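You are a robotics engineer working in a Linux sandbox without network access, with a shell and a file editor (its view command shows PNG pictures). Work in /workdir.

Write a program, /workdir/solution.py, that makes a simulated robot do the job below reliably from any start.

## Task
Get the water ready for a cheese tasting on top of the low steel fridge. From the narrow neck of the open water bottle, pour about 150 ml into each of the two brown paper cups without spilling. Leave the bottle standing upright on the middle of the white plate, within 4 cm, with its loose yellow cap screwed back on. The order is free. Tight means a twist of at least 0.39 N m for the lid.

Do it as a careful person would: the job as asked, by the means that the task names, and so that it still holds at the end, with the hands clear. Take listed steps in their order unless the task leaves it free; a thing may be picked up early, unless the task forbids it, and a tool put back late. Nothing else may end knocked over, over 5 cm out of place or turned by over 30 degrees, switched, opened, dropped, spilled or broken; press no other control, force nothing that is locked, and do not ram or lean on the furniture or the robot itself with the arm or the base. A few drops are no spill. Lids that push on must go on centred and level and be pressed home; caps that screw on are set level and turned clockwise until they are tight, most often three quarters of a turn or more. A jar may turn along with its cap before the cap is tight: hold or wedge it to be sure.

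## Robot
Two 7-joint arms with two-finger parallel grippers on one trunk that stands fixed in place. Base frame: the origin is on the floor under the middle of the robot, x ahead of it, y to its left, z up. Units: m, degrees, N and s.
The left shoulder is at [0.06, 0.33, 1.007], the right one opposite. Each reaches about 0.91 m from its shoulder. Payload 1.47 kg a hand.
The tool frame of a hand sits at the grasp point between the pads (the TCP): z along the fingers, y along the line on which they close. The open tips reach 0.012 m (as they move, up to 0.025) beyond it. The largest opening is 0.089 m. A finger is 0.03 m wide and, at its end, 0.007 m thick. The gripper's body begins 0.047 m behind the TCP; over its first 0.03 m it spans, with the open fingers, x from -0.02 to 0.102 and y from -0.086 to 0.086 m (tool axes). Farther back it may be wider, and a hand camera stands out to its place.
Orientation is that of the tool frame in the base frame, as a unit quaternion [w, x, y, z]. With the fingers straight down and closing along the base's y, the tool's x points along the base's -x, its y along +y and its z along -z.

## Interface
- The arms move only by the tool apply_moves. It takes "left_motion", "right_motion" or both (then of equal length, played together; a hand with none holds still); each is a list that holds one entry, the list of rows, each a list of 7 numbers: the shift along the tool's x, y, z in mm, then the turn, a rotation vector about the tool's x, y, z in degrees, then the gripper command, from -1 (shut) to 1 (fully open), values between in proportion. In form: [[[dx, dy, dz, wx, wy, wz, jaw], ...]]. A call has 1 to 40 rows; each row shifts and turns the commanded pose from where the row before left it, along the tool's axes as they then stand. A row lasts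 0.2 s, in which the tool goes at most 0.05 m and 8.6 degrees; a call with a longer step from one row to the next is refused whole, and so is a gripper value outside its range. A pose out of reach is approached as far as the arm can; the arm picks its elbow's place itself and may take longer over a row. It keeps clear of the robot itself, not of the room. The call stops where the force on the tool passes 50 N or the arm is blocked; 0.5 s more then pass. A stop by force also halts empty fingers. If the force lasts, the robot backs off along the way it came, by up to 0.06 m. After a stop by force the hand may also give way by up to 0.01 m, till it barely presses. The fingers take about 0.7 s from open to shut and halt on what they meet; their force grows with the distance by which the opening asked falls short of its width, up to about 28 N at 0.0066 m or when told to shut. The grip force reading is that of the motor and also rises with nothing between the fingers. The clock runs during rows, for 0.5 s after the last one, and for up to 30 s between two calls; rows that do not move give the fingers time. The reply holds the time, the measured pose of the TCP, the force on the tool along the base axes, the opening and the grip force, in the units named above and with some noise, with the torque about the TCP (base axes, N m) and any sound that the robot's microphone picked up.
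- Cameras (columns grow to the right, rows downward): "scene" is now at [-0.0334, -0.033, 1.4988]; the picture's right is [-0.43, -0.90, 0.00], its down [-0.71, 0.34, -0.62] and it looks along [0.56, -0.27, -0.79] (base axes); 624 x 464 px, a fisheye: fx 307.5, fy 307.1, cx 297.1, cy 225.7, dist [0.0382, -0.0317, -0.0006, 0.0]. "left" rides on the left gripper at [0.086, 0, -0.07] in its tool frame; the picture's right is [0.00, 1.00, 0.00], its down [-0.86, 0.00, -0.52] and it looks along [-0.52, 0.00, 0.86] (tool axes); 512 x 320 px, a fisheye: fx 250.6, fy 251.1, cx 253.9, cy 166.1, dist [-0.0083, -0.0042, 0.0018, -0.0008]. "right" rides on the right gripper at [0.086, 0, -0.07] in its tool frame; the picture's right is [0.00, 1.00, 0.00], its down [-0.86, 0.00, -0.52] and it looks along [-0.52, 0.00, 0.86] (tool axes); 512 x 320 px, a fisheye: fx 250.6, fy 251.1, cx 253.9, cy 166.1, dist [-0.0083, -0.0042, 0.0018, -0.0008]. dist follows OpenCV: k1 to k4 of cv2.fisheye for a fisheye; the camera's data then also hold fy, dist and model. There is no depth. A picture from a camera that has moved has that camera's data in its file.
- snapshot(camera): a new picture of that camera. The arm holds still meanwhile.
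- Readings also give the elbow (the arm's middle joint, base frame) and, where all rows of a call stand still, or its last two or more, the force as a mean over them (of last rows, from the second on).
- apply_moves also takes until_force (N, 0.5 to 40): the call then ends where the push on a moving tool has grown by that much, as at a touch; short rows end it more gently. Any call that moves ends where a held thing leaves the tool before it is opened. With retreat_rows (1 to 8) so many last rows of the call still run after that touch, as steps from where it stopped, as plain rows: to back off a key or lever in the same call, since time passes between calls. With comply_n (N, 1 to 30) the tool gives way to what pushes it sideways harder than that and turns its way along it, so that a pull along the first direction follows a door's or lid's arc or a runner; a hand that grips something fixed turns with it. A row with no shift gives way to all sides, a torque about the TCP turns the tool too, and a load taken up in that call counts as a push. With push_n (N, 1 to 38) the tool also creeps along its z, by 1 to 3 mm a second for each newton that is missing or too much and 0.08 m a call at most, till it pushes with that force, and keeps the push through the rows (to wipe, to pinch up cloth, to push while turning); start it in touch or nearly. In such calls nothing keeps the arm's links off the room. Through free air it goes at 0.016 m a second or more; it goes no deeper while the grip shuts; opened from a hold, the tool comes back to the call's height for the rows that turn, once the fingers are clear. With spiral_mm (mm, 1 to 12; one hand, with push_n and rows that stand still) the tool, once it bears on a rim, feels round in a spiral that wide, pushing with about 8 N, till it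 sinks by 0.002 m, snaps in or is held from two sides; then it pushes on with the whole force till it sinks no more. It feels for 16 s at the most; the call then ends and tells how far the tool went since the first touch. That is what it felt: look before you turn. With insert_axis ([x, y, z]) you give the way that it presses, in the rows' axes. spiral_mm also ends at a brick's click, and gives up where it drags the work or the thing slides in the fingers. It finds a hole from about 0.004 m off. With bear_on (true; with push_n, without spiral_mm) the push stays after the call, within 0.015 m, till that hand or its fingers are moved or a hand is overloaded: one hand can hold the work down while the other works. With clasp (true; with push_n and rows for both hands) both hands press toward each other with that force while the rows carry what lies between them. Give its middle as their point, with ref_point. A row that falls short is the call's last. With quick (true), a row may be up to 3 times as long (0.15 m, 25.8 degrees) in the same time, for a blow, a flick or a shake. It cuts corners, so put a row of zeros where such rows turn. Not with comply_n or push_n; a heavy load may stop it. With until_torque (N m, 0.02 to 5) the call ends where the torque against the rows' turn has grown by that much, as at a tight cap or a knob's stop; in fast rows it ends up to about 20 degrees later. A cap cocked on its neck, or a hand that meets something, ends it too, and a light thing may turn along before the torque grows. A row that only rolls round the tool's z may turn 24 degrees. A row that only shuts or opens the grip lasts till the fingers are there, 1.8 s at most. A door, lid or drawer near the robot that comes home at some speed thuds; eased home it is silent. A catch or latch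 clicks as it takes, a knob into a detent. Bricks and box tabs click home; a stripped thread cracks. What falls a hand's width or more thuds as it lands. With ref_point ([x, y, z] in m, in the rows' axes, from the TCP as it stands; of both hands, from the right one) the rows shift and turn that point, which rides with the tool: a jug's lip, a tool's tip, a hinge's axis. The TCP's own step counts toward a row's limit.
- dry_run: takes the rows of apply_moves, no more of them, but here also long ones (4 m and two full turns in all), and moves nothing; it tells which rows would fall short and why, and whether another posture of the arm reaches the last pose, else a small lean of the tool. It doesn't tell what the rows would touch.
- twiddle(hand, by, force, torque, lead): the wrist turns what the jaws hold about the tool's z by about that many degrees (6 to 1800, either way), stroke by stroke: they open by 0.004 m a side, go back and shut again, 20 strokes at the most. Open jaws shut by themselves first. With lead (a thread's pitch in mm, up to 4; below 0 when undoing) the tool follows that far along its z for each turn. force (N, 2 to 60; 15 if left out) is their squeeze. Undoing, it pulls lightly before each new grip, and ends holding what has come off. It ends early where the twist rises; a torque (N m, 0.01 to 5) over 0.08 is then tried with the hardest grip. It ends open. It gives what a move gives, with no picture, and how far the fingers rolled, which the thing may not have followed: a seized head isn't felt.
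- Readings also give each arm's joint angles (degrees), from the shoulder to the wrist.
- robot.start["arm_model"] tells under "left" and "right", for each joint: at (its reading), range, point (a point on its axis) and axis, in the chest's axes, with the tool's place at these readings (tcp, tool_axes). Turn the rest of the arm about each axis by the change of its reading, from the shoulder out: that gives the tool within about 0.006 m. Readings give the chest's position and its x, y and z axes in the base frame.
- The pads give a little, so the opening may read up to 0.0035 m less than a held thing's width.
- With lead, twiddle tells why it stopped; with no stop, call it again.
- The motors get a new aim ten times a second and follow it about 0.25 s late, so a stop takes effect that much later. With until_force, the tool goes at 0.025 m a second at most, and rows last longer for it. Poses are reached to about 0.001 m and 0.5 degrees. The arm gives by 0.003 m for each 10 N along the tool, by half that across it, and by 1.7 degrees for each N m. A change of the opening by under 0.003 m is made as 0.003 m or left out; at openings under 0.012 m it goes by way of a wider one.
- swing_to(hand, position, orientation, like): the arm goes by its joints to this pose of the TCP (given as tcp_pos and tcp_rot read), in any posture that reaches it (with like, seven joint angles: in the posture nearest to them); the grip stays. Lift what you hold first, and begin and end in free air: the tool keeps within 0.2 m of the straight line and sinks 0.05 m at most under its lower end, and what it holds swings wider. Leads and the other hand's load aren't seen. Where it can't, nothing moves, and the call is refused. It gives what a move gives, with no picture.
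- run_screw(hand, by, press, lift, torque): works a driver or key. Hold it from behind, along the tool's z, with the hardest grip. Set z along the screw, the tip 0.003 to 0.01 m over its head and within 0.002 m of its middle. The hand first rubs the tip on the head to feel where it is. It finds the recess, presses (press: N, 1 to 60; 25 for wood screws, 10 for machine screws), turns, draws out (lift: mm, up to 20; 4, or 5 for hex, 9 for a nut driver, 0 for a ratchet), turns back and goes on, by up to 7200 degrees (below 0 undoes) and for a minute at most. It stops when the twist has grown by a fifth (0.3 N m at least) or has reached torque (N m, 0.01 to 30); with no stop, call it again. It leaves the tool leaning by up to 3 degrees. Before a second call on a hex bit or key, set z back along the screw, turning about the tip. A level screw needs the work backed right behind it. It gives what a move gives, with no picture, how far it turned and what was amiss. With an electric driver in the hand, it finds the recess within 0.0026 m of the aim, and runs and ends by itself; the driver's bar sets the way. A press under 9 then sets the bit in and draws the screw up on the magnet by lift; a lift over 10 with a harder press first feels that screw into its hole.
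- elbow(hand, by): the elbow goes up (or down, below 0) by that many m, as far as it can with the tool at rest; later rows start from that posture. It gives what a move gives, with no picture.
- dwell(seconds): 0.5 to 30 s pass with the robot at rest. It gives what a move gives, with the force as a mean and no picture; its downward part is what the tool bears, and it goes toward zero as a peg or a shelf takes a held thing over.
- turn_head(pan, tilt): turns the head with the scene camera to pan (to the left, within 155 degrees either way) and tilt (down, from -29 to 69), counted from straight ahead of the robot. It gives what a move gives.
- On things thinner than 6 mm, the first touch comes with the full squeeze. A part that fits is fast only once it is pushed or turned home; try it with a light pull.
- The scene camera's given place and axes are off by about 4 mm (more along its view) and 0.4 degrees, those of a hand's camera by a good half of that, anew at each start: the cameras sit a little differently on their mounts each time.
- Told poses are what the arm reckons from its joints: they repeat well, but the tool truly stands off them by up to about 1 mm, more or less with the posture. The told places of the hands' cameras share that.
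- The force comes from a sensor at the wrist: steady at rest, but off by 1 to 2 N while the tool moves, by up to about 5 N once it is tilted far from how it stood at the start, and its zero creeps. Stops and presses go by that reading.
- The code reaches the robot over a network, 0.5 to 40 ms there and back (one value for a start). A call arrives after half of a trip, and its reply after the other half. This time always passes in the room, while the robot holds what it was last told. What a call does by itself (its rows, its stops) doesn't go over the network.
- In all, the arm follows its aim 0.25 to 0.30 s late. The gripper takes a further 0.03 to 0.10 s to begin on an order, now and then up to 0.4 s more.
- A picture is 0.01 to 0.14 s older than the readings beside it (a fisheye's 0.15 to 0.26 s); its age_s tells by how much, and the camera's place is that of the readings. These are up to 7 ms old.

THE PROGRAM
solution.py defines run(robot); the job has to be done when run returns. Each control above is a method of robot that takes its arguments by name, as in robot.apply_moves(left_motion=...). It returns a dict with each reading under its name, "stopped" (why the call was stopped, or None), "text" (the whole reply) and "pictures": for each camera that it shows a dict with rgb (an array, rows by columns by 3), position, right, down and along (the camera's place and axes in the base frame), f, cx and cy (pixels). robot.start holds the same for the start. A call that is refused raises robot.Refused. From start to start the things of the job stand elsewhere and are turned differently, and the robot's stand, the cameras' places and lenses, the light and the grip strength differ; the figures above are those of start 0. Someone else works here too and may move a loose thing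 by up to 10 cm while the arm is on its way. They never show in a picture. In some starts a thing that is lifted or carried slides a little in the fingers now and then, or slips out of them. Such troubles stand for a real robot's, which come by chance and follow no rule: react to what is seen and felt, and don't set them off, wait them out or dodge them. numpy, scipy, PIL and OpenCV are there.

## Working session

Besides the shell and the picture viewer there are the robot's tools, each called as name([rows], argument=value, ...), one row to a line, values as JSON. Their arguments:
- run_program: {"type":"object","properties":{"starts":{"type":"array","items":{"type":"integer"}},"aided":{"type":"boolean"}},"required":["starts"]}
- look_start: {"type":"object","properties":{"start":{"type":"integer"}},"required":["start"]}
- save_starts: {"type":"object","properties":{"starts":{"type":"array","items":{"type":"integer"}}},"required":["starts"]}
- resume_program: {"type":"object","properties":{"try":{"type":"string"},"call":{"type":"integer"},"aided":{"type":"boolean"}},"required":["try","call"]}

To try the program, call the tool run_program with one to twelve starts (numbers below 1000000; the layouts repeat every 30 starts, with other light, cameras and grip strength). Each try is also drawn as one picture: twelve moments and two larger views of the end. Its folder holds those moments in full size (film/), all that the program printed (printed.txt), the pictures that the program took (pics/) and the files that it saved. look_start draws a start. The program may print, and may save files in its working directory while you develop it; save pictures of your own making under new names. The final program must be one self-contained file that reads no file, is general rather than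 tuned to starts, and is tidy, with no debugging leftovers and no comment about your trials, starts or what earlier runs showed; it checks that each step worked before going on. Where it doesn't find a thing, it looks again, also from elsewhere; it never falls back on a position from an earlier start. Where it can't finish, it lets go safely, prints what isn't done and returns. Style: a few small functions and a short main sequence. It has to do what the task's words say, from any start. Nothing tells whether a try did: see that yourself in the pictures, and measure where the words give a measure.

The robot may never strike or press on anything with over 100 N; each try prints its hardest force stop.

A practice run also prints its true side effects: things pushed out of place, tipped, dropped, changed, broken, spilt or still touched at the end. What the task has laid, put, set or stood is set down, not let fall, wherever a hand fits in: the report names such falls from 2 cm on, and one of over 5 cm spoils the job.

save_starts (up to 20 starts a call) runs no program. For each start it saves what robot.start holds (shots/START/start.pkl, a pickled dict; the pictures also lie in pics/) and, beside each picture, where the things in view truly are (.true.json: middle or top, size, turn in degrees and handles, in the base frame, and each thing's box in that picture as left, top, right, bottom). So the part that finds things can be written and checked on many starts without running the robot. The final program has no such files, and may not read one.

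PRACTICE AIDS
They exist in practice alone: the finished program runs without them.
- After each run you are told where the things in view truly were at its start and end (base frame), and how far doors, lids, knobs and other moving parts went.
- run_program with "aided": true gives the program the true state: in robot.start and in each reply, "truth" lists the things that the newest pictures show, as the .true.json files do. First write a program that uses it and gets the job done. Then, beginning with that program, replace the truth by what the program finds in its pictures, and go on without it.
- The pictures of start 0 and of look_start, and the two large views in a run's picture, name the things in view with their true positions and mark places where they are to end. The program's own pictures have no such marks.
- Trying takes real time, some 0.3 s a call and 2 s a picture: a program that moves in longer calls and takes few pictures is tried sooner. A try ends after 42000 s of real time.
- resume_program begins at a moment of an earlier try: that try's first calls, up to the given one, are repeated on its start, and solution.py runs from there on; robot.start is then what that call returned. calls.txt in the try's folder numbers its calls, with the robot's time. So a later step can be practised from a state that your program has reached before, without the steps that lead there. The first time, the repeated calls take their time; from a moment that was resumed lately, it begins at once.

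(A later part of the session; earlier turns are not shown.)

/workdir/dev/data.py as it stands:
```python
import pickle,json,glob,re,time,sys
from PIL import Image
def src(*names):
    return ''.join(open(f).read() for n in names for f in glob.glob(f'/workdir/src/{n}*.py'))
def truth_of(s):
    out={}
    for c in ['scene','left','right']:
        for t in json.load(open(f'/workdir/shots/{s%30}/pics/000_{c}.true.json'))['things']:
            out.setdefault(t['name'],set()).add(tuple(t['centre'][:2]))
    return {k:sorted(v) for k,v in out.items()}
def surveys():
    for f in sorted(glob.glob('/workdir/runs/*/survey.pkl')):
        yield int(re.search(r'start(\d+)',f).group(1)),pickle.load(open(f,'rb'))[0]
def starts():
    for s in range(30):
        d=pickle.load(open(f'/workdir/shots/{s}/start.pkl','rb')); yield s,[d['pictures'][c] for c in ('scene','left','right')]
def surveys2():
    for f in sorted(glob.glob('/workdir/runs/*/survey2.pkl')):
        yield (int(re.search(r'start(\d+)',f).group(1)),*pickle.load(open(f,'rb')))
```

```bash
cd /workdir && cat src/50*.py
```

```text
# ---------------------------------------------------------------- knowing where things are

class Job:
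    """The hands, the places of the things that stand on the top, and how far the work has come."""

    def __init__(self, robot):
        readings = dict(robot.start)
        self.left, self.right = Hand(robot, "left", readings), Hand(robot, "right", readings)
        self.places, self.front, self.clutter = {}, None, None
        # Millilitres seen in each cup, expected there after the latest pour, and left in the bottle.
        self.served, self.expected, self.in_bottle = dict.fromkeys(CUPS, 0.0), dict.fromkeys(CUPS, 0.0), None
        # How it is with the cap: open side up, set on the neck, screwed down.
        self.upside_down, self.capped, self.tight = False, False, False

    def foot(self, name="bottle"):
        """The height of what the thing stands on."""
        return PLATE_FLOOR * self.is_on_plate(name, within=0.08)

    def pillars(self, *but):
        sizes = {"bottle": (BOTTLE_R, BOTTLE_H + 0.015), "cap": (CAP_R, CAP_H), "plate": (PLATE_R, PLATE_H)}
        return [(*xy, *sizes.get(name, (CUP_R, CUP_H))) for name, xy in self.places.items() if name not in but]

    def thirsty(self):
        return [cup for cup in CUPS if self.served[cup] < SERVING - 9]

    def is_on_plate(self, name="bottle", within=0.025):
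        return {name, "plate"} <= set(self.places) and np.linalg.norm(self.places[name] - self.places["plate"]) < within

    def is_handy(self, xy):
        """Whether the left hand can reach a bottle at that place from above."""
        return np.linalg.norm(xy - self.left.shoulder[:2]) < 0.58

    def undone(self):
        checks = {"cap screwed on": self.tight, "bottle on the plate": self.is_on_plate()}
        return [f"water in the {cup}" for cup in self.thirsty()] + [name for name, done in checks.items() if not done]


def head_view(job):
    return View(job.left.robot.snapshot(camera="scene")["pictures"]["scene"])


def unfold(job):
    """Turn the hand cameras from the trunk to the work."""
    for hand in (job.left, job.right):
        if hand.home is None:
            hand.call("turn_head", pan=0, tilt=45)
            aside = [0.36, 0.28 * hand.outward, 1.27]
            hand.go(Pose(aside, hand.pose.axes), Pose(aside, axes(-100 * hand.outward, 80)), parked(hand))
            hand.home = hand["joint angles"]


def search(views, score, step, apart_from=()):
    whole_top = grid((0.66, 0.02), 0.56, step)[int(0.2 / step):-int(0.2 / step)]
    return peak(views, score, whole_top, apart_from)


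def find_things(job, views):
    """Name to (place, score over the least that counts) for all that should stand on the top."""
    cups = []
    for _ in CUPS:
        rough, quality = search(views, cup_score, 0.01, [xy for xy, _ in cups])
        xy, rim = peak(views, rim_score, grid(rough, 0.03, 0.002))
        cups.append((xy, (quality + rim) / 0.8))
    if set(CUPS) <= set(job.places):
        cups.sort(key=lambda cup: np.subtract(*(np.linalg.norm(cup[0] - job.places[name]) for name in CUPS)))
    found = dict(zip(CUPS, cups))
    standing = partial(roughly, partial(closed_score if job.capped else bottle_score, foot=job.foot()))
    for name, score, step, least in (("plate", plate_score, 0.008, 0.5), ("cap", cap_score, 0.005, 0.25),
                                     ("bottle", standing, 0.005, 0.28)):
        if name not in (job.left.holds, job.right.holds) and not (name == "cap" and job.capped):
            xy, quality = search(views, score, step)
            found[name] = xy, quality / least
    return found


def look_round(job, x, z, pitch):
    """Views of the top from the head and from each free hand."""
    views = []
    for hand in (job.left, job.right):
        stations = [Pose([x, y * hand.outward, z], axes(-80 * y * hand.outward, pitch)) for y in (0.25, 0.1)]
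        for pose in [] if hand.holds else [*stations, parked(hand)]:
            hand.go(pose)
            views.append(hand.look())
    return views + [head_view(job)]


def survey(job):
    """Find the things, looking again from elsewhere while one is missing; whether the work can go on."""
    job.places.pop("cap", None)
    for station in (0.41, 1.27, 28), (0.48, 1.33, 45), (0.36, 1.22, 15):
        views = look_round(job, *station)
        found = find_things(job, views)
        missing = [name for name, (_, quality) in found.items() if quality < 1]
        job.places.update({name: xy for name, (xy, quality) in found.items() if quality >= 1})
        if not missing:
            break
        print("Not seen:", ", ".join(missing))
    if job.clutter is None:
        job.front = front_edge(views)
        job.clutter = cKDTree(clutter_points(views, job.front, job.pillars()))
    # A standing bottle may hide the cap.
    return not missing or missing == ["cap"] and not job.right.holds


def locate(views, score, guess, least, name):
    """The exact place of a thing that should be near the guess."""
    rough, quality = peak(views, score, grid(guess, 0.03, 0.001))
    if quality < least or np.linalg.norm(rough - guess) > 0.02:
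        raise Trouble(f"the {name} is not where it was")
    return peak(views, score, grid(rough, 0.0015, 0.0003))[0]


def approach(job, hand, name, poses, score, least):
    """Go to the first pose and gently on to the second, looking at the thing from each; how far it is off the plan."""
    planned, shift = job.places[name], np.zeros(3)
    for pose, move in zip(poses, (hand.go, hand.ease)):
        move(pose.moved(shift))
        job.places[name] = locate([hand.look()], score, planned, least, name)
        shift = np.append(job.places[name] - planned, 0)
    return shift


def bottle_axes(hand):
    """Forward, left and up of the held bottle; the grip presses it oval."""
    narrow = min(1, (hand["grip_width"] + 0.003) / (2 * BOTTLE_R))
    return hand.pose.axes @ axes(0, hand.pitch).T * [narrow ** -0.6, narrow, 1]


def find_ring(hand, view):
    """Note where the tool has the ring of the held bottle; whether it was seen."""
    frame, ring = bottle_axes(hand), hand.ring_place
    for reach, step, gap in (((0.021, 0.006, 0.03), 0.0015, 0.001), ((0.003, 0.0012, 0.0012), 0.0003, 0.0005)):
        offsets = np.stack(np.meshgrid(*(np.arange(-r, r + step / 2, step) for r in reach)), -1)
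        ring, quality = peak([view], partial(band_score, frame=frame, gap=gap), ring + offsets @ frame.T)
    if quality > 0.33:
        hand.ring = hand.pose.local(ring)
    return quality > 0.33


def sits_well(job, hand, view):
    """Keep track of a bottle that slides and swings between the pads; whether the grip is still good."""
    if job.tight:
        neck = np.array([RING_R * heading(angle) - 0.016 * UP for angle in range(120, 241, 10)])
        return mean(view.read(view.yellow, hand.ring_place + neck @ bottle_axes(hand).T)) < 0.25
    lean = bearing(hand.ring[::2])
    seen = find_ring(hand, view)
    hand.pitch += 0.7 * (lean - bearing(hand.ring[::2]))
    return seen and hand.grasp < SLID_H and hand.pitch < SLID_PITCH
```

```bash
cd /workdir && cat src/60*.py
```

```text
# ---------------------------------------------------------------- moving things

def reach_bottle(job, hand, grips):
    """Bring the open fingers round the standing bottle."""
    xy = job.places["bottle"]
    options = [(bonus - 0.0007 * grip[0], way_to_bottle(hand, xy, job.foot(), azimuth, *grip), grip[0])
               for azimuth, bonus in azimuths(hand, xy, 72, 3) for grip in grips]
    (first, *way), hand.pitch = choose(job, hand, options, job.pillars("bottle"), WIDE)
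    hand.opening = WIDE
    hand.go(first)
    shift = approach(job, hand, "bottle", way[:2], partial(closed_score if job.capped else ring_score, foot=job.foot()), 0.4)
    hand.ease(*(pose.moved(shift) for pose in way[2:4]))


def grip_bottle(job, hand):
    hand.close_on("bottle", 2 * BOTTLE_R, BOTTLE_SQUEEZE)
    hand.ring = hand.pose.local(above(job.places["bottle"], job.foot() + RING_H))
    if not job.tight and not find_ring(hand, hand.look()):
        raise Trouble("the bottle does not sit right in the hand")


def take_bottle(job, hand):
    """Lift the bottle; the first time, weigh its water."""
    reach_bottle(job, hand, LIFTING_GRIPS)
    bare = hand.weight()
    grip_bottle(job, hand)
    hand.go(hand.origin.moved(0.03 * UP), speed=0.3)
    if not sits_well(job, hand, hand.look()):
        hand.feel(hand.origin)
        raise Trouble("the bottle slid as it was lifted")
    del job.places["bottle"]
    job.in_bottle = job.in_bottle or max((hand.weight() - bare - 0.3) / 0.00981, 2 * SERVING)
    carry(job, hand, lifted(hand, hand.pose))


def keep_hold(job, hand, view):
    """A bottle that has slid too far is stood down close by, for a new grip."""
    if not sits_well(job, hand, view):
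        hand.go(lifted(hand, hand.pose), speed=0.7)
        stand_bottle(job, hand, haste=0.15)
        raise Trouble("the bottle slid in the hand")


def carry(job, hand, *poses):
    for pose in poses:
        if hand.pose.gap(pose)[0] > 0.002:
            hand.go(pose, speed=0.7)
            keep_hold(job, hand, hand.look())


def fetch_bottle(job):
    """Into the right hand; where other things are in its way, the left hand brings the bottle out first."""
    if room_to_grip(job, [(job.places["bottle"], job.foot())], LIFTING_GRIPS)[0] < 0.014:
        take_bottle(job, job.left)
        stand_bottle(job, job.left)
    take_bottle(job, job.right)


def free_spots(job):
    """Handy places near the front of the top, away from the plate and the cap."""
    spots = [np.array([job.front + x, y]) for x in (0.06, 0.1, 0.14, 0.18) for y in np.arange(-0.08, 0.3, 0.03)]
    taken = [job.places[name] for name in ("plate", "cap") if name in job.places]
    return [xy for xy in spots if job.is_handy(xy) and all(np.linalg.norm(xy - other) > 0.145 for other in taken)]


def bottle_spots(job):
    """Where the bottle may stand, as bonus, place and height: the plate, or while it is open wherever it can be gripped."""
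    plate = job.places["plate"], PLATE_FLOOR
    if job.tight:
        return [(0, *plate)]
    spots = [(xy, 0) for xy in free_spots(job)] + ([plate] if job.is_handy(plate[0]) else [])
    gaps = room_to_grip(job, spots, LIFTING_GRIPS if job.thirsty() else STEADYING_GRIPS)
    return [(roomy(gap) + 0.035 * (foot > 0 and gap > 0.014), xy, foot) for gap, (xy, foot) in zip(gaps, spots)]


def stand_bottle(job, hand, haste=0.0):
    """Set the bottle down and let go; with haste, nearer places count for more."""
    options = [(bonus + extra - haste * np.linalg.norm(xy - hand.pose.position[:2]),
                [standing_pose(hand, xy, height, azimuth) for height in (CLEAR_H, foot)], (xy, foot, azimuth))
               for bonus, xy, foot in bottle_spots(job) for azimuth, extra in azimuths(hand, xy, 50, 10)]
    (*way, _), (xy, foot, azimuth) = choose_carry(job, hand, options, job.pillars("plate"))
    hand.go(*way, speed=0.7)
    sits_well(job, hand, hand.look())
    if foot:
        locate([job.left.look(), job.right.look(), head_view(job)], plate_score, xy, 0.3, "plate")
    hand.set_down(standing_pose(hand, xy, foot, azimuth))
    job.places["bottle"] = xy
    withdraw(job, hand)


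def withdraw(job, hand):
    """Up and out of the way; a bottle that stands is let go, a lifted thing stays in the hand."""
    if hand.holds and (hand.holds in job.places or not hand.is_full()):
        hand.let_go()
    if hand.holds == "bottle":
        hand.play(hand.rows([lifted(hand, hand.pose)], 0.7))
    elif hand.pose.gap(parked(hand))[0] > 0.01:
        away = max(TOP + 0.32 - hand.pose.position[2], 0.05) * UP - 0.05 * heading(hand.pose.azimuth)
        hand.play(hand.rows([hand.pose.moved(0.03 * UP), hand.pose.moved(away)], 0.8))
    park(hand)


def park(hand):
    """Back to the posture that all ways start from: straight if that leads there, else by the joints. A load stays level."""
    goal = parked(hand)
    angles, nimble = zip(*foresee(hand, hand["joint angles"], [[goal]]))
    if hand.holds or hand.is_home(angles[-1][0]) and np.min(nimble) > 0.015 and hand.can_follow([goal]):
        hand.go(goal, speed=0.7 if hand.holds else 1)
        if hand.holds or hand.is_home(hand["joint angles"]):
            return
    try:
        hand.swing(goal)
    except hand.robot.Refused:
        hand.go(Pose([0.55, 0.15 * hand.outward, 1.33], axes(0, 45)))
        hand.swing(goal)


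# ---------------------------------------------------------------- pouring

def tilt_for(kept):
    return np.interp(kept, KEPT, TILTS)


def pour(job, name, stance, amount):
    """Tip the bottle at the pace of a thin, even stream till about that much has left it."""
    if job.in_bottle < KEPT[0]:
        raise Trouble("the bottle is empty")
    hand, ready = job.right, tilt_for(job.in_bottle + 20) - 6
    pose_at = partial(pouring_pose, hand, job.places[name], *stance)
    running = tilt_for(job.in_bottle - HEAD - np.arange(0, amount, 0.2 * FLOW))
    hand.go(pose_at(ready), speed=0.6)
    job.in_bottle, job.expected[name] = job.in_bottle - amount, job.served[name] + amount
    hand.go(*map(pose_at, [*np.arange(ready, running[0], 1.2), *running, *(running[-1] - np.arange(2.5, 16, 2.5))]))


def plan_pour(job, name):
    """The direction of the fingers, the side to which the bottle tips and the rise that clears the other cup.

    Tipped sideways, the bottle can't swing in the pads.
    """
    hand, cup, options = job.right, job.places[name], []
    tilts = tilt_for(job.in_bottle) - 8, tilt_for(job.in_bottle), tilt_for(job.in_bottle - SERVING - HEAD) + 5
    for (azimuth, bonus), side, rise in product(azimuths(hand, cup, 80, 5), (-85, -70, -55, -40, 40, 55, 70, 85), (0, 0.02, 0.04)):
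        peering = peering_pose(hand, cup, azimuth, side)
        tipping = [pouring_pose(hand, cup, azimuth, side, rise, tilt) for tilt in tilts]
        way = [lifted(hand, peering), peering, *tipping, peering, *tipping, peering, lifted(hand, peering), parked(hand)]
        options.append((bonus + 0.0006 * abs(side) - 2 * rise, way, (azimuth, side, rise)))
    return choose_carry(job, hand, options, job.pillars(name))


def check_cup(job, name, stance):
    """Look into the cup, for where it is and how much it holds."""
    hand = job.right
    hand.go(peering_pose(hand, job.places[name], *stance[:2]), speed=0.6)
    view = hand.look()
    job.places[name] = locate([view], rim_score, job.places[name], 0.62, name)
    if job.expected[name]:
        job.served[name] = water_in_cup(view, job.places[name], job.expected[name])
    keep_hold(job, hand, view)


def fill_cup(job, name):
    """Pour in rounds, for as long as the bottle sits in the hand about as the plan has it."""
    hand = job.right
    way, stance = plan_pour(job, name)
    pitch = hand.pitch
    carry(job, hand, *way[:2])
    check_cup(job, name, stance)
    while name in job.thirsty() and abs(hand.pitch - pitch) < 7:
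        missing = SERVING - job.served[name]
        pour(job, name, stance, min(missing, 0.5 * missing + 30))
        check_cup(job, name, stance)
    carry(job, hand, lifted(hand, hand.pose))


# ---------------------------------------------------------------- closing

def plan_cap(job, hand, spots, pitches):
    """The way down to a cap at one of the spots; at a pitch near 50 degrees the camera is right above it."""
    bottle, foot = job.places.get("bottle", job.places["plate"]), job.foot("cap")
    options = [(bonus - 0.0006 * abs(pitch - 52) + 0.3 * min(np.linalg.norm(xy - bottle), CROWDED),
                way_to_cap(xy, foot, azimuth, pitch), (xy, pitch))
               for xy in spots for azimuth, bonus in azimuths(hand, xy, 90, 5) for pitch in pitches]
    return choose(job, hand, options, job.pillars("cap", "plate") if foot else job.pillars("cap"), CAP_OPENING)


def take_cap(job):
    hand, foot = job.left, job.foot("cap")
    way, (_, hand.pitch) = plan_cap(job, hand, [job.places["cap"]], CAP_PITCHES)
    hand.opening = CAP_OPENING
    hand.go(way[0])
    shift = approach(job, hand, "cap", way[1:3], partial(outline_score, foot=foot), 0.25)
    job.upside_down = is_hollow(hand.look(), job.places["cap"], foot)
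    hand.ease(way[3].moved(shift))
    hand.close_on("cap", 2 * CAP_R, CAP_SQUEEZE)
    del job.places["cap"]
    hand.go(way[1].moved(shift), way[0], parked(hand), speed=0.8)


def put_cap_aside(job, hand):
    way, (xy, _) = plan_cap(job, hand, free_spots(job)[::2], [hand.pitch])
    hand.go(*way[:2])
    hand.set_down(way[3])
    job.places["cap"] = xy
    withdraw(job, hand)


def turn_cap_over(job):
    """The left hand has the cap from its open side; the right one takes it from the other side and lays it down."""
    left, right = job.left, job.right
    right.opening, right.pitch = CAP_OPENING, 52
    left.go(meeting_pose(left, 0))
    right.go(meeting_pose(right, 0.06))
    right.ease(meeting_pose(right, 0))
    right.close_on("cap", 2 * CAP_R, CAP_SQUEEZE)
    left.let_go()
    left.go(meeting_pose(left, 0.06), parked(left))
    right.go(parked(right))
    put_cap_aside(job, right)


def steady_bottle(job):
    """The right hand holds the standing bottle with its camera level with the neck."""
    hand = job.right
    reach_bottle(job, hand, STEADYING_GRIPS)
    grip_bottle(job, hand)


def cap_height(job):
    """What the right camera sees of the cap: the height of its edge above the ring."""
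    hand = job.right
    return cap_lift(hand.look(), bottle_axes(hand), hand.ring_place)


def right_arm_pillars(job):
    (centres,), radii = balls(job.right, np.array([job.right["joint angles"]]), 2 * BOTTLE_R)
    return [(x, y, radius, z - TOP + radius) for (x, y, z), radius in zip(centres, radii)]


def seat_cap(job):
    """Line the cap up with the neck in one picture, and set it on."""
    hand, xy, mouth = job.left, job.places["bottle"], job.foot() + BOTTLE_H
    options = [(bonus, [cap_pose(xy - 0.052 * heading(azimuth)[:2], mouth + 0.045, azimuth, hand.pitch),
                        cap_pose(xy, mouth + 0.006, azimuth, hand.pitch)], None)
               for azimuth, bonus in azimuths(hand, xy, 70, 10)]
    (aside, over), _ = choose(job, hand, options, job.pillars("bottle") + right_arm_pillars(job), CAP_OPENING)
    for _ in range(3):
        hand.go(aside, speed=0.7)
        view = hand.look()
        job.places["bottle"] = locate([view], partial(neck_score, foot=job.foot(), frame=bottle_axes(job.right)), xy, 0.2, "neck")
        cap = locate([view], partial(outline_score, foot=mouth + 0.045), xy + (aside.position - over.position)[:2], 0.4, "cap")
        lined_up = Pose([*(hand.pose.position[:2] + job.places["bottle"] - cap), over.position[2]], over.axes)
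        hand.go(lined_up.moved(0.012 * UP), lined_up, speed=0.4)
        hand.feel(lined_up.moved(-0.025 * UP))
        if cap_height(job) > SEATED:
            hand.play(hand.rows([hand.pose], 1), push_n=8, spiral_mm=5, insert_axis=(-UP @ hand.pose.axes).tolist())
        job.capped = cap_height(job) < SEATED
        if job.capped:
            return hand.let_go()
        hand.play(hand.rows([lined_up.moved(0.012 * UP)], 0.4))
    raise Trouble("the cap does not go on the neck")


def screw_cap(job):
    """Turn the cap from above till it resists; it is tight if it has also come down to the ring."""
    hand, xy, mouth = job.left, job.places["bottle"], job.foot() + BOTTLE_H
    over, hand.opening = side_pose(xy, mouth + 0.055, job.right.pose.azimuth, 90), CAP_OPENING
    hand.go(hand.pose.moved(0.04 * UP), over, speed=0.7)
    hand.go(over.moved(-0.04 * UP), speed=0.3)
    hand.call("twiddle", hand=hand.side, by=720, force=15, torque=0.5, lead=3)
    resisted = "torque" in str(hand.readings["stopped"])
    hand.go(hand.pose.moved(0.04 * UP))
    height = cap_height(job)
    job.capped, job.tight = height < SEATED, resisted and height < TIGHT
    if not job.tight:
        raise Trouble("the cap is not tight")


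# ---------------------------------------------------------------- the job

def is_badly_placed(job):
    """Whether the standing bottle can't be closed where it is, hides the cap, or bars the way to it."""
    xy = job.places["bottle"]
    if not job.is_handy(xy) or room_to_grip(job, [(xy, job.foot())], STEADYING_GRIPS)[0] < 0.003:
        return True
    if "cap" not in job.places:
        return not job.capped
    try:
        plan_cap(job, job.left, [job.places["cap"]], CAP_PITCHES)
    except Trouble:
        return np.linalg.norm(job.places["cap"] - xy) < CROWDED
    return False


def close_bottle(job):
    if not job.right.holds and is_badly_placed(job):
        fetch_bottle(job)
    if not job.capped and "cap" not in job.places:
        raise Trouble("the cap has not been found yet")
    if job.right.holds and not job.capped and job.is_on_plate("cap", within=CROWDED):
        withdraw(job, job.right)
        take_cap(job)
    if job.right.holds:
        stand_bottle(job, job.right)
    if "cap" in job.places:
        take_cap(job)
    if job.upside_down:
        turn_cap_over(job)
    elif job.left.holds and job.left.pitch > STEEP:
        put_cap_aside(job, job.left)
    else:
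        steady_bottle(job)
        if not job.capped:
            seat_cap(job)
        screw_cap(job)


def work(job):
    """The next stretch of the job. What an unfinished step has left in a hand is first set down, for a new grip."""
    for hand in (job.left, job.right):
        if hand.holds == "cap":
            return put_cap_aside(job, hand)
        if hand.holds and (hand is job.left or job.thirsty()):
            return stand_bottle(job, hand)
    if job.thirsty():
        fetch_bottle(job)
    while job.thirsty():
        fill_cup(job, min(job.thirsty(), key=lambda cup: np.linalg.norm(job.places[cup] - job.right.shoulder[:2])))
    if not job.tight:
        close_bottle(job)
    elif not job.is_on_plate():
        take_bottle(job, job.left)
        stand_bottle(job, job.left)


def give_up(job):
    """Put what is still held back where it was taken, and clear the hands."""
    for hand in (job.left, job.right):
        with suppress(Trouble, hand.robot.Refused):
            withdraw(job, hand)
            if hand.holds:
                hand.go(hand.origin.moved(0.25 * UP), speed=0.7)
                hand.set_down(hand.origin)
                hand.let_go()
                withdraw(job, hand)
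    print("Not done:", ", ".join(job.undone()))


def run(robot):
    job = Job(robot)
    for _ in range(20):
        try:
            unfold(job)
            withdraw(job, job.left)
            withdraw(job, job.right)
            if not survey(job):
                break
            if not job.undone():
                return print("Done:", ", ".join(f"{job.served[cup]:.0f} ml in the {cup}" for cup in CUPS))
            work(job)
        except (Trouble, robot.Refused) as trouble:
            print(f"Starting afresh: {trouble}.")
    give_up(job)
```

```bash
cd /workdir && cp solution.py dev/final_026.py && (OMP_NUM_THREADS=1 ML=400 timeout 560 python3 dev/fake.py 0 0 1 2 3 4 5 > /tmp/f1.txt 2>&1 & OMP_NUM_THREADS=1 ML=400 timeout 560 python3 dev/fake.py 0 6 7 8 9 10 11 > /tmp/f2.txt 2>&1; wait); tail -20 /tmp/f1.txt /tmp/f2.txt | cut -c1-250; diff solution.py dev/final_026.py && echo same
```

```text
sametail: option used in invalid context -- 2
```

```bash
cd /workdir && tail -n 20 /tmp/f1.txt | cut -c1-250; tail -n 20 /tmp/f2.txt | cut -c1-250; sed -n 1,200p dev/fake.py | grep -n "argv" 
```

```text
0 reach17:15/31 pour[ 45 -85   0]:26/30 pour[ 49 -85   0]:57/30 standplate:57/32 cap42:31/35 reach0:44/32 seat:29/44 lsw115:34:z320 Done: 150 ml in the first cup, 150 ml in the second cup 196s 11.7
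1 reach10:46/29 pour[-13 -85   0]:87/13 pour[ 51 -85   0]:35/14 standplate:48/36 rsw105:82:z319 cap62:9/55! reach0:28/32 seat:19/48 rsw121:84:z319 Done: 150 ml in the first cup, 150 ml in the second cup 192s 12.0
2 Lreach10:58/31 Lstand[0.61 0.16]:64/36 reach17:40/21 pour[ 32 -70   0]:46/33 pour[ 55 -85   0]:28/18 stand[0.57 0.25]:43/30 rsw95:82:z319 cap52:28/32 reach0:15/27 seat:18/53 lsw125:47:z315 Lreach10:41/30 Lstandplate:85/28 lsw147:82:z319 Done: 150 m
3 Lreach10:43/29 Lstandplate:74/25 lsw152:82:z320 reach10:48/31 pour[ 84 -85   0]:92/34 ^pour[  4 -55   0]:15/16 standplate:58/21 rsw109:82:z319 cap52:32/43 reach0:44/30 seat:30/61 Done: 150 ml in the first cup, 150 ml in the second cup 229s 11.3
4 Lreach10:86/31 Lstandplate:88/40 reach10:48/31 pour[ 91 -85   0]:92/32 pour[29 55  0]:23/26 standplate:26/43 cap52:31/45 reach0:44/30 seat:30/62 Done: 150 ml in the first cup, 150 ml in the second cup 225s 11.4
5 reach17:37/31 pour[ 72 -85   0]:100/30 pour[ 60 -70   0]:33/30 cap52:27/45 ^standplate:88/34 reach0:33/28 seat:19/58 rsw126:84:z320 Done: 150 ml in the first cup, 150 ml in the second cup 194s 11.4
6 Lreach10:41/30 Lstandplate:87/28 lsw155:82:z320 reach17:43/31 pour[ 80 -85   0]:96/30 pour[ 87 -70   0]:31/30 standplate:27/43 cap52:30/47 reach0:38/27 seat:18/46 rsw127:84:z320 Done: 150 ml in the first cup, 150 ml in the second cup 219s 12.0
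7 reach17:34/30 pour[ 48 -85   0]:52/32 pour[ 67 -85   0]:57/31 standplate:52/18 rsw89:82:z319 cap52:29/32 reach0:44/18 seat:19/48 Done: 150 ml in the first cup, 150 ml in the second cup 194s 12.2
8 Lreach17:33/36 Lstandplate:90/30 reach17:58/32 pour[ 71 -85   0]:96/29 pour[ 46 -85   0]:26/30 standplate:57/41 cap52:44/32 reach0:34/31 seat:19/49 rsw123:84:z320 Done: 150 ml in the first cup, 150 ml in the second cup 219s 11.5
9 reach10:100/32 pour[ 76 -85   0]:91/32 pour[ 62 -70   0]:32/32 standplate:58/34 cap52:60/44 reach0:44/32 seat:19/49 Done: 150 ml in the first cup, 150 ml in the second cup 198s 11.4
10 reach17:33/26 pour[ 17 -85   0]:33/18 pour[ 17 -85   0]:23/14 standplate:57/33 rsw133:82:z320 cap52:27/34 reach0:44/31 seat:30/60 Done: 150 ml in the first cup, 150 ml in the second cup 192s 10.5
11 Lreach10:30/40 Lstandplate:53/28 reach10:48/30 pour[ 75 -85   0]:69/31 pour[ 63 -85   0]:29/26 standplate:56/34 cap52:29/54 reach0:44/30 seat:19/44 Done: 150 ml in the first cup, 150 ml in the second cup 227s 9.5
72:  ORDER=int(sys.argv[1])
73:  for n in list(map(int,sys.argv[2:])) or range(30):
```

run_program(starts=[150,151,152,153,154,155,156,157,158,159,160,161], aided=false)

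```text
start 150: the program ran to its end; ended at 327 s after 169 calls; force stops 0; side effects: none; picture: runs/026_start150/film.png
truly, at the start (base frame, m): water bottle middle [0.837, 0.019, 0.976], turned 166.0 degrees; paper cup middle [0.649, -0.131, 0.926], turned 106.0 degrees; paper cup middle [0.581, -0.381, 0.926], turned 124.0 degrees; tasting plate middle [0.528, 0.202, 0.88], turned 163.0 degrees
truly, at the end (base frame, m): water bottle middle [0.531, 0.208, 0.983], turned -179.0 degrees; paper cup middle [0.649, -0.131, 0.926], turned 106.0 degrees; paper cup middle [0.581, -0.381, 0.926], turned 124.0 degrees; tasting plate middle [0.528, 0.202, 0.88], turned 163.0 degrees; lid middle [0.531, 0.208, 1.086], turned -1.0 degrees
truly, parts that move: sandwich press lid turns from 0 (shut) to 100 (open) degrees: -0 at the start, -0 to -0 on the way, -0 at the end; dial turns from 0 (shut) to 355 (open) degrees: 0 at the start, 0 to 0 on the way, 0 at the end; sandwich press switch turns from -7 (shut) to 7 (open) degrees: -7 at the start, -7 to -7 on the way, -7 at the end; left stock fridge door turns from 0 (shut) to 105 (open) degrees: 0 at the start, 0 to 0 on the way, 0 at the end
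Starting afresh: the bottle slid in the hand.
Done: 152 ml in the first cup, 147 ml in the second cup

start 151: the program ran to its end; ended at 367 s after 199 calls; force stops 0; side effects: none; picture: runs/026_start151/film.png
truly, at the start (base frame, m): water bottle middle [0.522, 0.086, 0.976], turned -18.0 degrees; paper cup middle [0.663, 0.03, 0.926], turned -153.0 degrees; paper cup middle [0.459, -0.28, 0.926], turned -147.0 degrees; tasting plate middle [0.463, 0.288, 0.88], turned 163.0 degrees
truly, at the end (base frame, m): water bottle middle [0.466, 0.295, 0.983], turned 26.0 degrees; paper cup middle [0.663, 0.03, 0.926], turned -153.0 degrees; paper cup middle [0.458, -0.261, 0.926], turned -148.0 degrees; tasting plate middle [0.463, 0.288, 0.88], turned 163.0 degrees; lid middle [0.466, 0.295, 1.086], turned 17.0 degrees
truly, parts that move: sandwich press switch turns from -7 (shut) to 7 (open) degrees: -7 at the start, -7 to -7 on the way, -7 at the end; sandwich press lid turns from 0 (shut) to 100 (open) degrees: -0 at the start, -0 to -0 on the way, -0 at the end; dial turns from 0 (shut) to 355 (open) degrees: 0 at the start, 0 to 0 on the way, 0 at the end; right stock fridge door turns from 0 (shut) to 105 (open) degrees: 0 at the start, 0 to 0 on the way, 0 at the end; left stock fridge door turns from 0 (shut) to 105 (open) degrees: 0 at the start, 0 to 0 on the way, 0 at the end
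Starting afresh: the bottle slid in the hand.
Done: 147 ml in the first cup, 150 ml in the second cup

start 152: the program ran to its end; ended at 548 s after 310 calls; force stops 0; side effects: none; picture: runs/026_start152/film.png
truly, at the start (base frame, m): water bottle middle [0.522, 0.099, 0.976], turned -75.0 degrees; paper cup middle [0.843, 0.045, 0.926], turned -9.0 degrees; paper cup middle [0.543, -0.026, 0.926], turned -88.0 degrees; tasting plate middle [0.572, 0.407, 0.88], turned -143.0 degrees
truly, at the end (base frame, m): water bottle middle [0.588, 0.407, 0.983], turned 12.0 degrees; paper cup middle [0.843, 0.045, 0.926], turned -9.0 degrees; paper cup middle [0.543, -0.026, 0.926], turned -88.0 degrees; tasting plate middle [0.572, 0.407, 0.88], turned -143.0 degrees; lid middle [0.588, 0.407, 1.086], turned -4.0 degrees
truly, parts that move: dial turns from 0 (shut) to 355 (open) degrees: 0 at the start, 0 to 0 on the way, 0 at the end; sandwich press switch turns from -7 (shut) to 7 (open) degrees: -7 at the start, -7 to -7 on the way, -7 at the end; sandwich press lid turns from 0 (shut) to 100 (open) degrees: -0 at the start, -0 to -0 on the way, -0 at the end; left stock fridge door turns from 0 (shut) to 105 (open) degrees: 0 at the start, 0 to 0 on the way, 0 at the end
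Starting afresh: the bottle slid as it was lifted.
Starting afresh: the bottle slid as it was lifted.
Starting afresh: the bottle slid in the hand.
Done: 154 ml in the first cup, 156 ml in the second cup

start 153: the program ran to its end; ended at 287 s after 133 calls; force stops 0; side effects: none; picture: runs/026_start153/film.png
truly, at the start (base frame, m): water bottle middle [0.504, -0.033, 0.976], turned 97.0 degrees; paper cup middle [0.669, -0.113, 0.926], turned 71.0 degrees; paper cup middle [0.515, -0.175, 0.926], turned 176.0 degrees; tasting plate middle [0.523, 0.328, 0.88], turned -139.0 degrees
truly, at the end (base frame, m): water bottle middle [0.525, 0.33, 0.983], turned 127.0 degrees; paper cup middle [0.669, -0.113, 0.926], turned 71.0 degrees; paper cup middle [0.515, -0.175, 0.926], turned 176.0 degrees; tasting plate middle [0.523, 0.328, 0.88], turned -139.0 degrees; lid middle [0.525, 0.33, 1.086], turned -33.0 degrees
truly, parts that move: sandwich press switch turns from -7 (shut) to 7 (open) degrees: -7 at the start, -7 to -7 on the way, -7 at the end; dial turns from 0 (shut) to 355 (open) degrees: 0 at the start, 0 to 0 on the way, 0 at the end; sandwich press lid turns from 0 (shut) to 100 (open) degrees: -0 at the start, -0 to -0 on the way, -0 at the end; left stock fridge door turns from 0 (shut) to 105 (open) degrees: 0 at the start, 0 to 0 on the way, 0 at the end
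Done: 145 ml in the first cup, 152 ml in the second cup

start 154: the program ran to its end; ended at 325 s after 158 calls; force stops 0; side effects: none; picture: runs/026_start154/film.png
truly, at the start (base frame, m): water bottle middle [0.474, 0.03, 0.976], turned 27.0 degrees; paper cup middle [0.691, -0.044, 0.926], turned 35.0 degrees; paper cup middle [0.479, -0.124, 0.926], turned -31.0 degrees; tasting plate middle [0.548, 0.316, 0.88], turned -27.0 degrees
truly, at the end (base frame, m): water bottle middle [0.551, 0.317, 0.983], turned 22.0 degrees; paper cup middle [0.691, -0.044, 0.926], turned 35.0 degrees; paper cup middle [0.479, -0.124, 0.926], turned -31.0 degrees; tasting plate middle [0.548, 0.316, 0.88], turned -27.0 degrees; lid middle [0.551, 0.317, 1.086], turned 40.0 degrees
truly, parts that move: dial turns from 0 (shut) to 355 (open) degrees: 0 at the start, 0 to 0 on the way, 0 at the end; sandwich press lid turns from 0 (shut) to 100 (open) degrees: -0 at the start, -0 to -0 on the way, -0 at the end; sandwich press switch turns from -7 (shut) to 7 (open) degrees: -7 at the start, -7 to -7 on the way, -7 at the end
Done: 145 ml in the first cup, 145 ml in the second cup

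start 155: the program ran to its end; ended at 286 s after 136 calls; force stops 0; side effects: none; picture: runs/026_start155/film.png
truly, at the start (base frame, m): water bottle middle [0.46, -0.073, 0.976], turned 85.0 degrees; paper cup middle [0.665, -0.12, 0.926], turned 100.0 degrees; paper cup middle [0.491, -0.321, 0.926], turned 101.0 degrees; tasting plate middle [0.556, 0.111, 0.88], turned -81.0 degrees
truly, at the end (base frame, m): water bottle middle [0.566, 0.109, 0.983], turned 84.0 degrees; paper cup middle [0.665, -0.12, 0.926], turned 100.0 degrees; paper cup middle [0.491, -0.321, 0.926], turned 101.0 degrees; tasting plate middle [0.556, 0.111, 0.88], turned -81.0 degrees; lid middle [0.566, 0.109, 1.086], turned -12.0 degrees
truly, parts that move: dial turns from 0 (shut) to 355 (open) degrees: 0 at the start, 0 to 0 on the way, 0 at the end; sandwich press switch turns from -7 (shut) to 7 (open) degrees: -7 at the start, -7 to -7 on the way, -7 at the end; sandwich press lid turns from 0 (shut) to 100 (open) degrees: -0 at the start, -0 to -0 on the way, -0 at the end
Done: 150 ml in the first cup, 152 ml in the second cup

start 156: the program ran to its end; ended at 333 s after 162 calls; force stops 0; side effects: none; picture: runs/026_start156/film.png
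truly, at the start (base frame, m): water bottle middle [0.578, 0.118, 0.976], turned -80.0 degrees; paper cup middle [0.666, -0.088, 0.926], turned -119.0 degrees; paper cup middle [0.504, -0.03, 0.926], turned -20.0 degrees; tasting plate middle [0.527, 0.284, 0.88], turned -99.0 degrees; dial middle [0.702, -0.22, 0.918], turned to 0.0 degrees (shut 0.0, open 355.0)
truly, at the end (base frame, m): water bottle middle [0.526, 0.293, 0.983], turned -89.0 degrees; paper cup middle [0.666, -0.088, 0.926], turned -119.0 degrees; paper cup middle [0.504, -0.03, 0.926], turned -21.0 degrees; tasting plate middle [0.527, 0.284, 0.88], turned -99.0 degrees; lid middle [0.526, 0.293, 1.086], turned -14.0 degrees
truly, parts that move: dial turns from 0 (shut) to 355 (open) degrees: 0 at the start, 0 to 0 on the way, 0 at the end; sandwich press switch turns from -7 (shut) to 7 (open) degrees: -7 at the start, -7 to -7 on the way, -7 at the end; sandwich press lid turns from 0 (shut) to 100 (open) degrees: -0 at the start, -0 to -0 on the way, -0 at the end; left stock fridge door turns from 0 (shut) to 105 (open) degrees: 0 at the start, 0 to 0 on the way, 0 at the end
Done: 158 ml in the first cup, 145 ml in the second cup

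start 157: the program ran to its end; ended at 289 s after 131 calls; force stops 0; side effects: none; picture: runs/026_start157/film.png
truly, at the start (base frame, m): water bottle middle [0.767, -0.015, 0.976], turned -90.0 degrees; paper cup middle [0.536, -0.03, 0.926], turned -110.0 degrees; paper cup middle [0.612, -0.256, 0.926], turned -112.0 degrees; tasting plate middle [0.535, 0.416, 0.88], turned 5.0 degrees
truly, at the end (base frame, m): water bottle middle [0.532, 0.415, 0.983], turned -61.0 degrees; paper cup middle [0.536, -0.03, 0.926], turned -110.0 degrees; paper cup middle [0.612, -0.256, 0.926], turned -112.0 degrees; tasting plate middle [0.535, 0.416, 0.88], turned 5.0 degrees; lid middle [0.532, 0.415, 1.086], turned 36.0 degrees
truly, parts that move: dial turns from 0 (shut) to 355 (open) degrees: 0 at the start, 0 to 0 on the way, 0 at the end; sandwich press lid turns from 0 (shut) to 100 (open) degrees: -0 at the start, -0 to -0 on the way, -0 at the end; sandwich press switch turns from -7 (shut) to 7 (open) degrees: -7 at the start, -7 to -7 on the way, -7 at the end
Done: 158 ml in the first cup, 147 ml in the second cup

start 158: the program ran to its end; ended at 281 s after 132 calls; force stops 0; side effects: none; picture: runs/026_start158/film.png
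truly, at the start (base frame, m): water bottle middle [0.677, -0.016, 0.976], turned 148.0 degrees; paper cup middle [0.8, -0.124, 0.926], turned 68.0 degrees; paper cup middle [0.538, -0.093, 0.926], turned 3.0 degrees; tasting plate middle [0.526, 0.241, 0.88], turned 65.0 degrees
truly, at the end (base frame, m): water bottle middle [0.53, 0.24, 0.983], turned 121.0 degrees; paper cup middle [0.8, -0.124, 0.926], turned 68.0 degrees; paper cup middle [0.538, -0.093, 0.926], turned 3.0 degrees; tasting plate middle [0.526, 0.241, 0.88], turned 65.0 degrees; lid middle [0.53, 0.24, 1.086], turned -29.0 degrees
truly, parts that move: dial turns from 0 (shut) to 355 (open) degrees: 0 at the start, 0 to 0 on the way, 0 at the end; sandwich press switch turns from -7 (shut) to 7 (open) degrees: -7 at the start, -7 to -7 on the way, -7 at the end; sandwich press lid turns from 0 (shut) to 100 (open) degrees: -0 at the start, -0 to -0 on the way, -0 at the end; left stock fridge door turns from 0 (shut) to 105 (open) degrees: 0 at the start, 0 to 0 on the way, 0 at the end
Done: 149 ml in the first cup, 147 ml in the second cup

start 159: the program ran to its end; ended at 288 s after 133 calls; force stops 0; side effects: none; picture: runs/026_start159/film.png
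truly, at the start (base frame, m): water bottle middle [0.493, 0.186, 0.976], turned -104.0 degrees; paper cup middle [0.691, -0.08, 0.926], turned -72.0 degrees; paper cup middle [0.511, -0.326, 0.926], turned -137.0 degrees; tasting plate middle [0.551, 0.369, 0.88], turned 100.0 degrees
truly, at the end (base frame, m): water bottle middle [0.553, 0.37, 0.983], turned -116.0 degrees; paper cup middle [0.691, -0.08, 0.926], turned -72.0 degrees; paper cup middle [0.511, -0.326, 0.926], turned -137.0 degrees; tasting plate middle [0.551, 0.369, 0.88], turned 100.0 degrees; lid middle [0.553, 0.37, 1.086], turned 24.0 degrees
truly, parts that move: sandwich press lid turns from 0 (shut) to 100 (open) degrees: -0 at the start, -0 to -0 on the way, -0 at the end; sandwich press switch turns from -7 (shut) to 7 (open) degrees: -7 at the start, -7 to -7 on the way, -7 at the end; left stock fridge door turns from 0 (shut) to 105 (open) degrees: 0 at the start, 0 to 0 on the way, 0 at the end; dial turns from 0 (shut) to 355 (open) degrees: 0 at the start, 0 to 0 on the way, 0 at the end
Done: 145 ml in the first cup, 150 ml in the second cup

start 160: the program ran to its end; ended at 267 s after 132 calls; force stops 0; side effects: none; picture: runs/026_start160/film.png
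truly, at the start (base frame, m): water bottle middle [0.508, -0.08, 0.976], turned 105.0 degrees; paper cup middle [0.688, -0.132, 0.926], turned 167.0 degrees; paper cup middle [0.527, -0.231, 0.926], turned 173.0 degrees; tasting plate middle [0.551, 0.242, 0.88], turned -28.0 degrees
truly, at the end (base frame, m): water bottle middle [0.555, 0.255, 0.983], turned 122.0 degrees; paper cup middle [0.688, -0.132, 0.926], turned 167.0 degrees; paper cup middle [0.527, -0.231, 0.926], turned 173.0 degrees; tasting plate middle [0.551, 0.242, 0.88], turned -28.0 degrees; lid middle [0.555, 0.255, 1.086], turned -38.0 degrees
truly, parts that move: sandwich press switch turns from -7 (shut) to 7 (open) degrees: -7 at the start, -7 to -7 on the way, -7 at the end; dial turns from 0 (shut) to 355 (open) degrees: 0 at the start, 0 to 0 on the way, 0 at the end; sandwich press lid turns from 0 (shut) to 100 (open) degrees: -0 at the start, -0 to -0 on the way, -0 at the end
Done: 149 ml in the first cup, 152 ml in the second cup

start 161: the program ran to its end; ended at 434 s after 223 calls; force stops 0; side effects: none; picture: runs/026_start161/film.png
truly, at the start (base frame, m): water bottle middle [0.59, 0.052, 0.976], turned -177.0 degrees; paper cup middle [0.574, -0.058, 0.926], turned 74.0 degrees; paper cup middle [0.507, -0.295, 0.926], turned 28.0 degrees; tasting plate middle [0.505, 0.322, 0.88], turned 81.0 degrees; sandwich press switch middle [0.662, 0.2, 0.898], turned to -7.0 degrees (shut -7.0, open 7.0)
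truly, at the end (base frame, m): water bottle middle [0.505, 0.326, 0.983], turned -148.0 degrees; paper cup middle [0.597, -0.129, 0.926], turned 76.0 degrees; paper cup middle [0.507, -0.295, 0.926], turned 28.0 degrees; tasting plate middle [0.505, 0.322, 0.88], turned 81.0 degrees; lid middle [0.505, 0.326, 1.086], turned -9.0 degrees
truly, parts that move: sandwich press switch turns from -7 (shut) to 7 (open) degrees: -7 at the start, -7 to -7 on the way, -7 at the end; sandwich press lid turns from 0 (shut) to 100 (open) degrees: -0 at the start, -0 to -0 on the way, -0 at the end; dial turns from 0 (shut) to 355 (open) degrees: 0 at the start, 0 to 0 on the way, 0 at the end; left stock fridge door turns from 0 (shut) to 105 (open) degrees: 0 at the start, 0 to 0 on the way, 0 at the end; right stock fridge door turns from 0 (shut) to 105 (open) degrees: 0 at the start, 0 to 0 on the way, 0 at the end
Starting afresh: the first cup is not where it was.
Done: 152 ml in the first cup, 156 ml in the second cup
```

```bash
cd /workdir && cat /tmp/levels.py; ls runs/026_start151 runs/026_start151/pics | head -80; cat dev/show.py
```

```text
import sys, json, glob, numpy as np, cv2
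sys.path.insert(0,'/workdir')
import solution as S
from PIL import Image, ImageDraw
def sheet(run, cups, out):
    tiles=[]
    for s,cs in cups.items():
        for c in cs:
            c=np.array(c); best=None
            for f in sorted(glob.glob(f'/workdir/runs/{run}_start{s}/pics/*_right.json')):
                j=json.load(open(f)); p=np.array(j['position'])
                if abs(p[2]-1.2)<0.006 and abs(np.linalg.norm(p[:2]-c)-0.07)<0.012: best=f,j
            f,j=best
            j['rgb']=np.array(Image.open(f[:-5]+'.png').convert('RGB')); v=S.View(j)
            xy=S.peak([v],S.rim_score,S.grid(c,0.006,0.0003))[0]
            u0,v0=v.pixels(S.above(xy,0.08)); R=62; K=2
            im=Image.fromarray(j['rgb']).crop((int(u0)-R,int(v0)-R,int(u0)+R,int(v0)+R)).resize((2*R*K,2*R*K),Image.BICUBIC)
            a=np.array(im).astype(float); a=(a*200/np.percentile(a,95)).clip(0,255); im=Image.fromarray(a.astype(np.uint8)); d=ImageDraw.Draw(im)
            lv=np.arange(0.004,0.1,0.0005); r=0.0279+0.111*lv; vol=np.cumsum(np.pi*r**2*0.0005e6)
            toward=S.bearing(v.position[:2]-xy)
            for ml,col in ((120,'blue'),(150,'lime'),(180,'red')):
                k=np.abs(vol-ml).argmin()
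                for ang in (120,180,240):
                    u,w=v.pixels(S.above(xy,lv[k])+r[k]*S.heading(toward+ang)); x,y=(u+.5-int(u0)+R)*K,(w+.5-int(v0)+R)*K
                    d.ellipse((x-1,y-1,x+1,y+1),fill=col)
            d.text((2,2),f'{s} {f.split("/")[-1][:3]} {S.water_in_cup(v,xy,150):.0f}',fill='yellow'); tiles.append(im)
    w,h=tiles[0].size; sh=Image.new('RGB',(6*w,((len(tiles)+5)//6)*h))
    for i,t in enumerate(tiles): sh.paste(t,(i%6*w,i//6*h))
    sh.save(out)
if __name__=='__main__':
    sheet('020',{120:[(.649,-.131),(.581,-.381)],121:[(.663,.03),(.459,-.28)],122:[(.843,.045),(.543,-.026)],123:[(.669,-.113),(.515,-.175)],124:[(.691,-.044),(.479,-.124)],125:[(.665,-.12),(.491,-.321)],126:[(.666,-.088),(.504,-.03)],127:[(.536,-.03),(.612,-.256)],128:[(.8,-.124),(.538,-.093)],129:[(.691,-.08),(.511,-.326)],130:[(.688,-.132),(.527,-.231)],131:[(.574,-.058),(.507,-.295)]},'/workdir/view/levels020.png')
runs/026_start151:
calls.txt
film
film.png
pics
printed.txt
solution.py

runs/026_start151/pics:
000_left.json
000_left.png
000_right.json
000_right.png
000_scene.json
000_scene.png
012_left.json
012_left.png
014_left.json
014_left.png
017_left.json
017_left.png
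019_right.json
019_right.png
021_right.json
021_right.png
024_right.json
024_right.png
025_scene.json
025_scene.png
030_right.json
030_right.png
033_right.json
033_right.png
038_right.json
038_right.png
040_right.json
040_right.png
044_right.json
044_right.png
048_right.json
048_right.png
051_right.json
051_right.png
058_right.json
058_right.png
061_right.json
061_right.png
065_right.json
065_right.png
067_right.json
067_right.png
074_right.json
074_right.png
080_right.json
080_right.png
082_right.json
082_right.png
086_right.json
086_right.png
088_right.json
088_right.png
096_right.json
096_right.png
101_right.json
101_right.png
106_right.json
106_right.png
118_left.json
118_left.png
120_left.json
120_left.png
122_left.json
122_left.png
124_right.json
124_right.png
126_right.json
126_right.png
129_right.json
129_right.png
130_scene.json
import sys,pickle,numpy as np
from PIL import Image,ImageDraw
def show(specs,out,cols=3,scale=1.0):
    ims=[]
    for run,calls in specs:
        V=pickle.load(open(f'/workdir/runs/{run}/views.pkl','rb'))
        for v in V:
            if v[0] in calls or (len(v)>4 and v[4] in calls):
                im=Image.fromarray(v[3]['rgb']).resize((int(512*scale),int(320*scale))); ImageDraw.Draw(im).text((4,4),f'{run} {v[0]} {v[1]} {v[4] if len(v)>4 else ""}',fill=(255,0,0)); ims.append(im)
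    w,h=ims[0].size; S=Image.new('RGB',(w*cols,h*((len(ims)+cols-1)//cols)))
    for i,im in enumerate(ims): S.paste(im,(i%cols*w,i//cols*h))
    S.save(out)
if __name__=='__main__':
    a=sys.argv[1:]; cols=int(a[0]); scale=float(a[1])
    show([(x.split(':')[0],[int(c) if c.isdigit() else c for c in x.split(':')[1].split(',')]) for x in a[2:]],'/workdir/view/a.png',cols,scale)
```

```bash
cd /workdir && cut -c1-170 runs/026_start151/calls.txt | head -130
```

```text
1 1.2 s turn_head
2 6.8 s apply_moves
3 7.8 s turn_head
4 14.1 s apply_moves
5 14.1 s dry_run
6 15.1 s apply_moves
7 15.1 s dry_run
8 16.0 s apply_moves
9 17.5 s apply_moves
10 17.5 s snapshot
11 19.1 s apply_moves
12 19.1 s snapshot
13 21.2 s apply_moves
14 21.2 s snapshot
15 22.8 s apply_moves
16 22.8 s snapshot
17 24.5 s apply_moves
18 24.5 s snapshot
19 26.6 s apply_moves
20 26.6 s snapshot
21 26.7 s snapshot
22 30.9 s dry_run
23 32.8 s apply_moves
24 35.9 s apply_moves
25 35.9 s snapshot
26 40.0 s apply_moves
27 40.0 s snapshot
28 44.3 s apply_moves
29 45.8 s dwell
30 47.6 s apply_moves
31 47.6 s snapshot
32 49.0 s apply_moves
33 49.0 s snapshot
34 50.6 s dwell
35 52.3 s apply_moves
36 52.3 s snapshot
37 61.9 s dry_run
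38 64.8 s apply_moves
39 64.8 s snapshot
40 67.6 s apply_moves
41 67.7 s snapshot
42 70.4 s apply_moves
43 78.9 s apply_moves
44 86.0 s apply_moves
45 88.8 s apply_moves
46 88.8 s snapshot
47 91.3 s apply_moves
48 91.3 s snapshot
49 99.8 s dry_run
50 102.0 s apply_moves
51 102.0 s snapshot
52 104.6 s apply_moves
53 104.6 s snapshot
54 107.3 s apply_moves
55 115.8 s apply_moves
56 118.5 s apply_moves
57 120.9 s apply_moves
58 120.9 s snapshot
59 123.8 s apply_moves
60 129.3 s apply_moves
61 131.8 s apply_moves
62 131.8 s snapshot
63 134.1 s apply_moves
64 134.1 s snapshot
65 144.8 s dry_run
66 148.2 s apply_moves
67 148.2 s snapshot
68 150.7 s apply_moves
69 150.7 s snapshot
70 153.7 s apply_moves
71 162.3 s apply_moves
72 168.4 s apply_moves
73 171.3 s apply_moves
74 171.3 s snapshot
75 174.6 s apply_moves
76 180.9 s apply_moves
77 183.9 s apply_moves
78 183.9 s snapshot
79 186.2 s apply_moves
80 190.4 s dry_run
81 192.1 s apply_moves
82 192.1 s snapshot
83 194.1 s apply_moves
84 198.0 s apply_moves
85 199.1 s apply_moves
86 201.2 s apply_moves
87 204.8 s swing_to
88 204.8 s dry_run
89 205.7 s apply_moves
90 205.7 s dry_run
91 206.7 s apply_moves
92 208.2 s apply_moves
93 208.2 s snapshot
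94 209.7 s apply_moves
95 209.8 s snapshot
96 211.9 s apply_moves
97 211.9 s snapshot
98 213.4 s apply_moves
99 213.4 s snapshot
100 215.0 s apply_moves
101 215.0 s snapshot
102 217.1 s apply_moves
103 217.1 s snapshot
104 217.2 s snapshot
105 220.6 s dry_run
106 221.3 s dry_run
107 224.0 s apply_moves
108 225.5 s apply_moves
109 225.6 s snapshot
110 230.2 s apply_moves
111 230.2 s snapshot
112 230.2 s snapshot
113 232.4 s apply_moves
114 233.8 s apply_moves
115 238.6 s apply_moves
116 239.0 s dry_run
117 240.7 s apply_moves
118 243.6 s apply_moves
119 243.6 s snapshot
120 247.7 s apply_moves
121 247.7 s snapshot
122 252.0 s apply_moves
123 253.6 s apply_moves
124 253.6 s snapshot
125 253.8 s dry_run
126 256.9 s apply_moves
127 256.9 s snapshot
128 258.9 s apply_moves
129 260.7 s apply_moves
130 260.7 s snapshot
```

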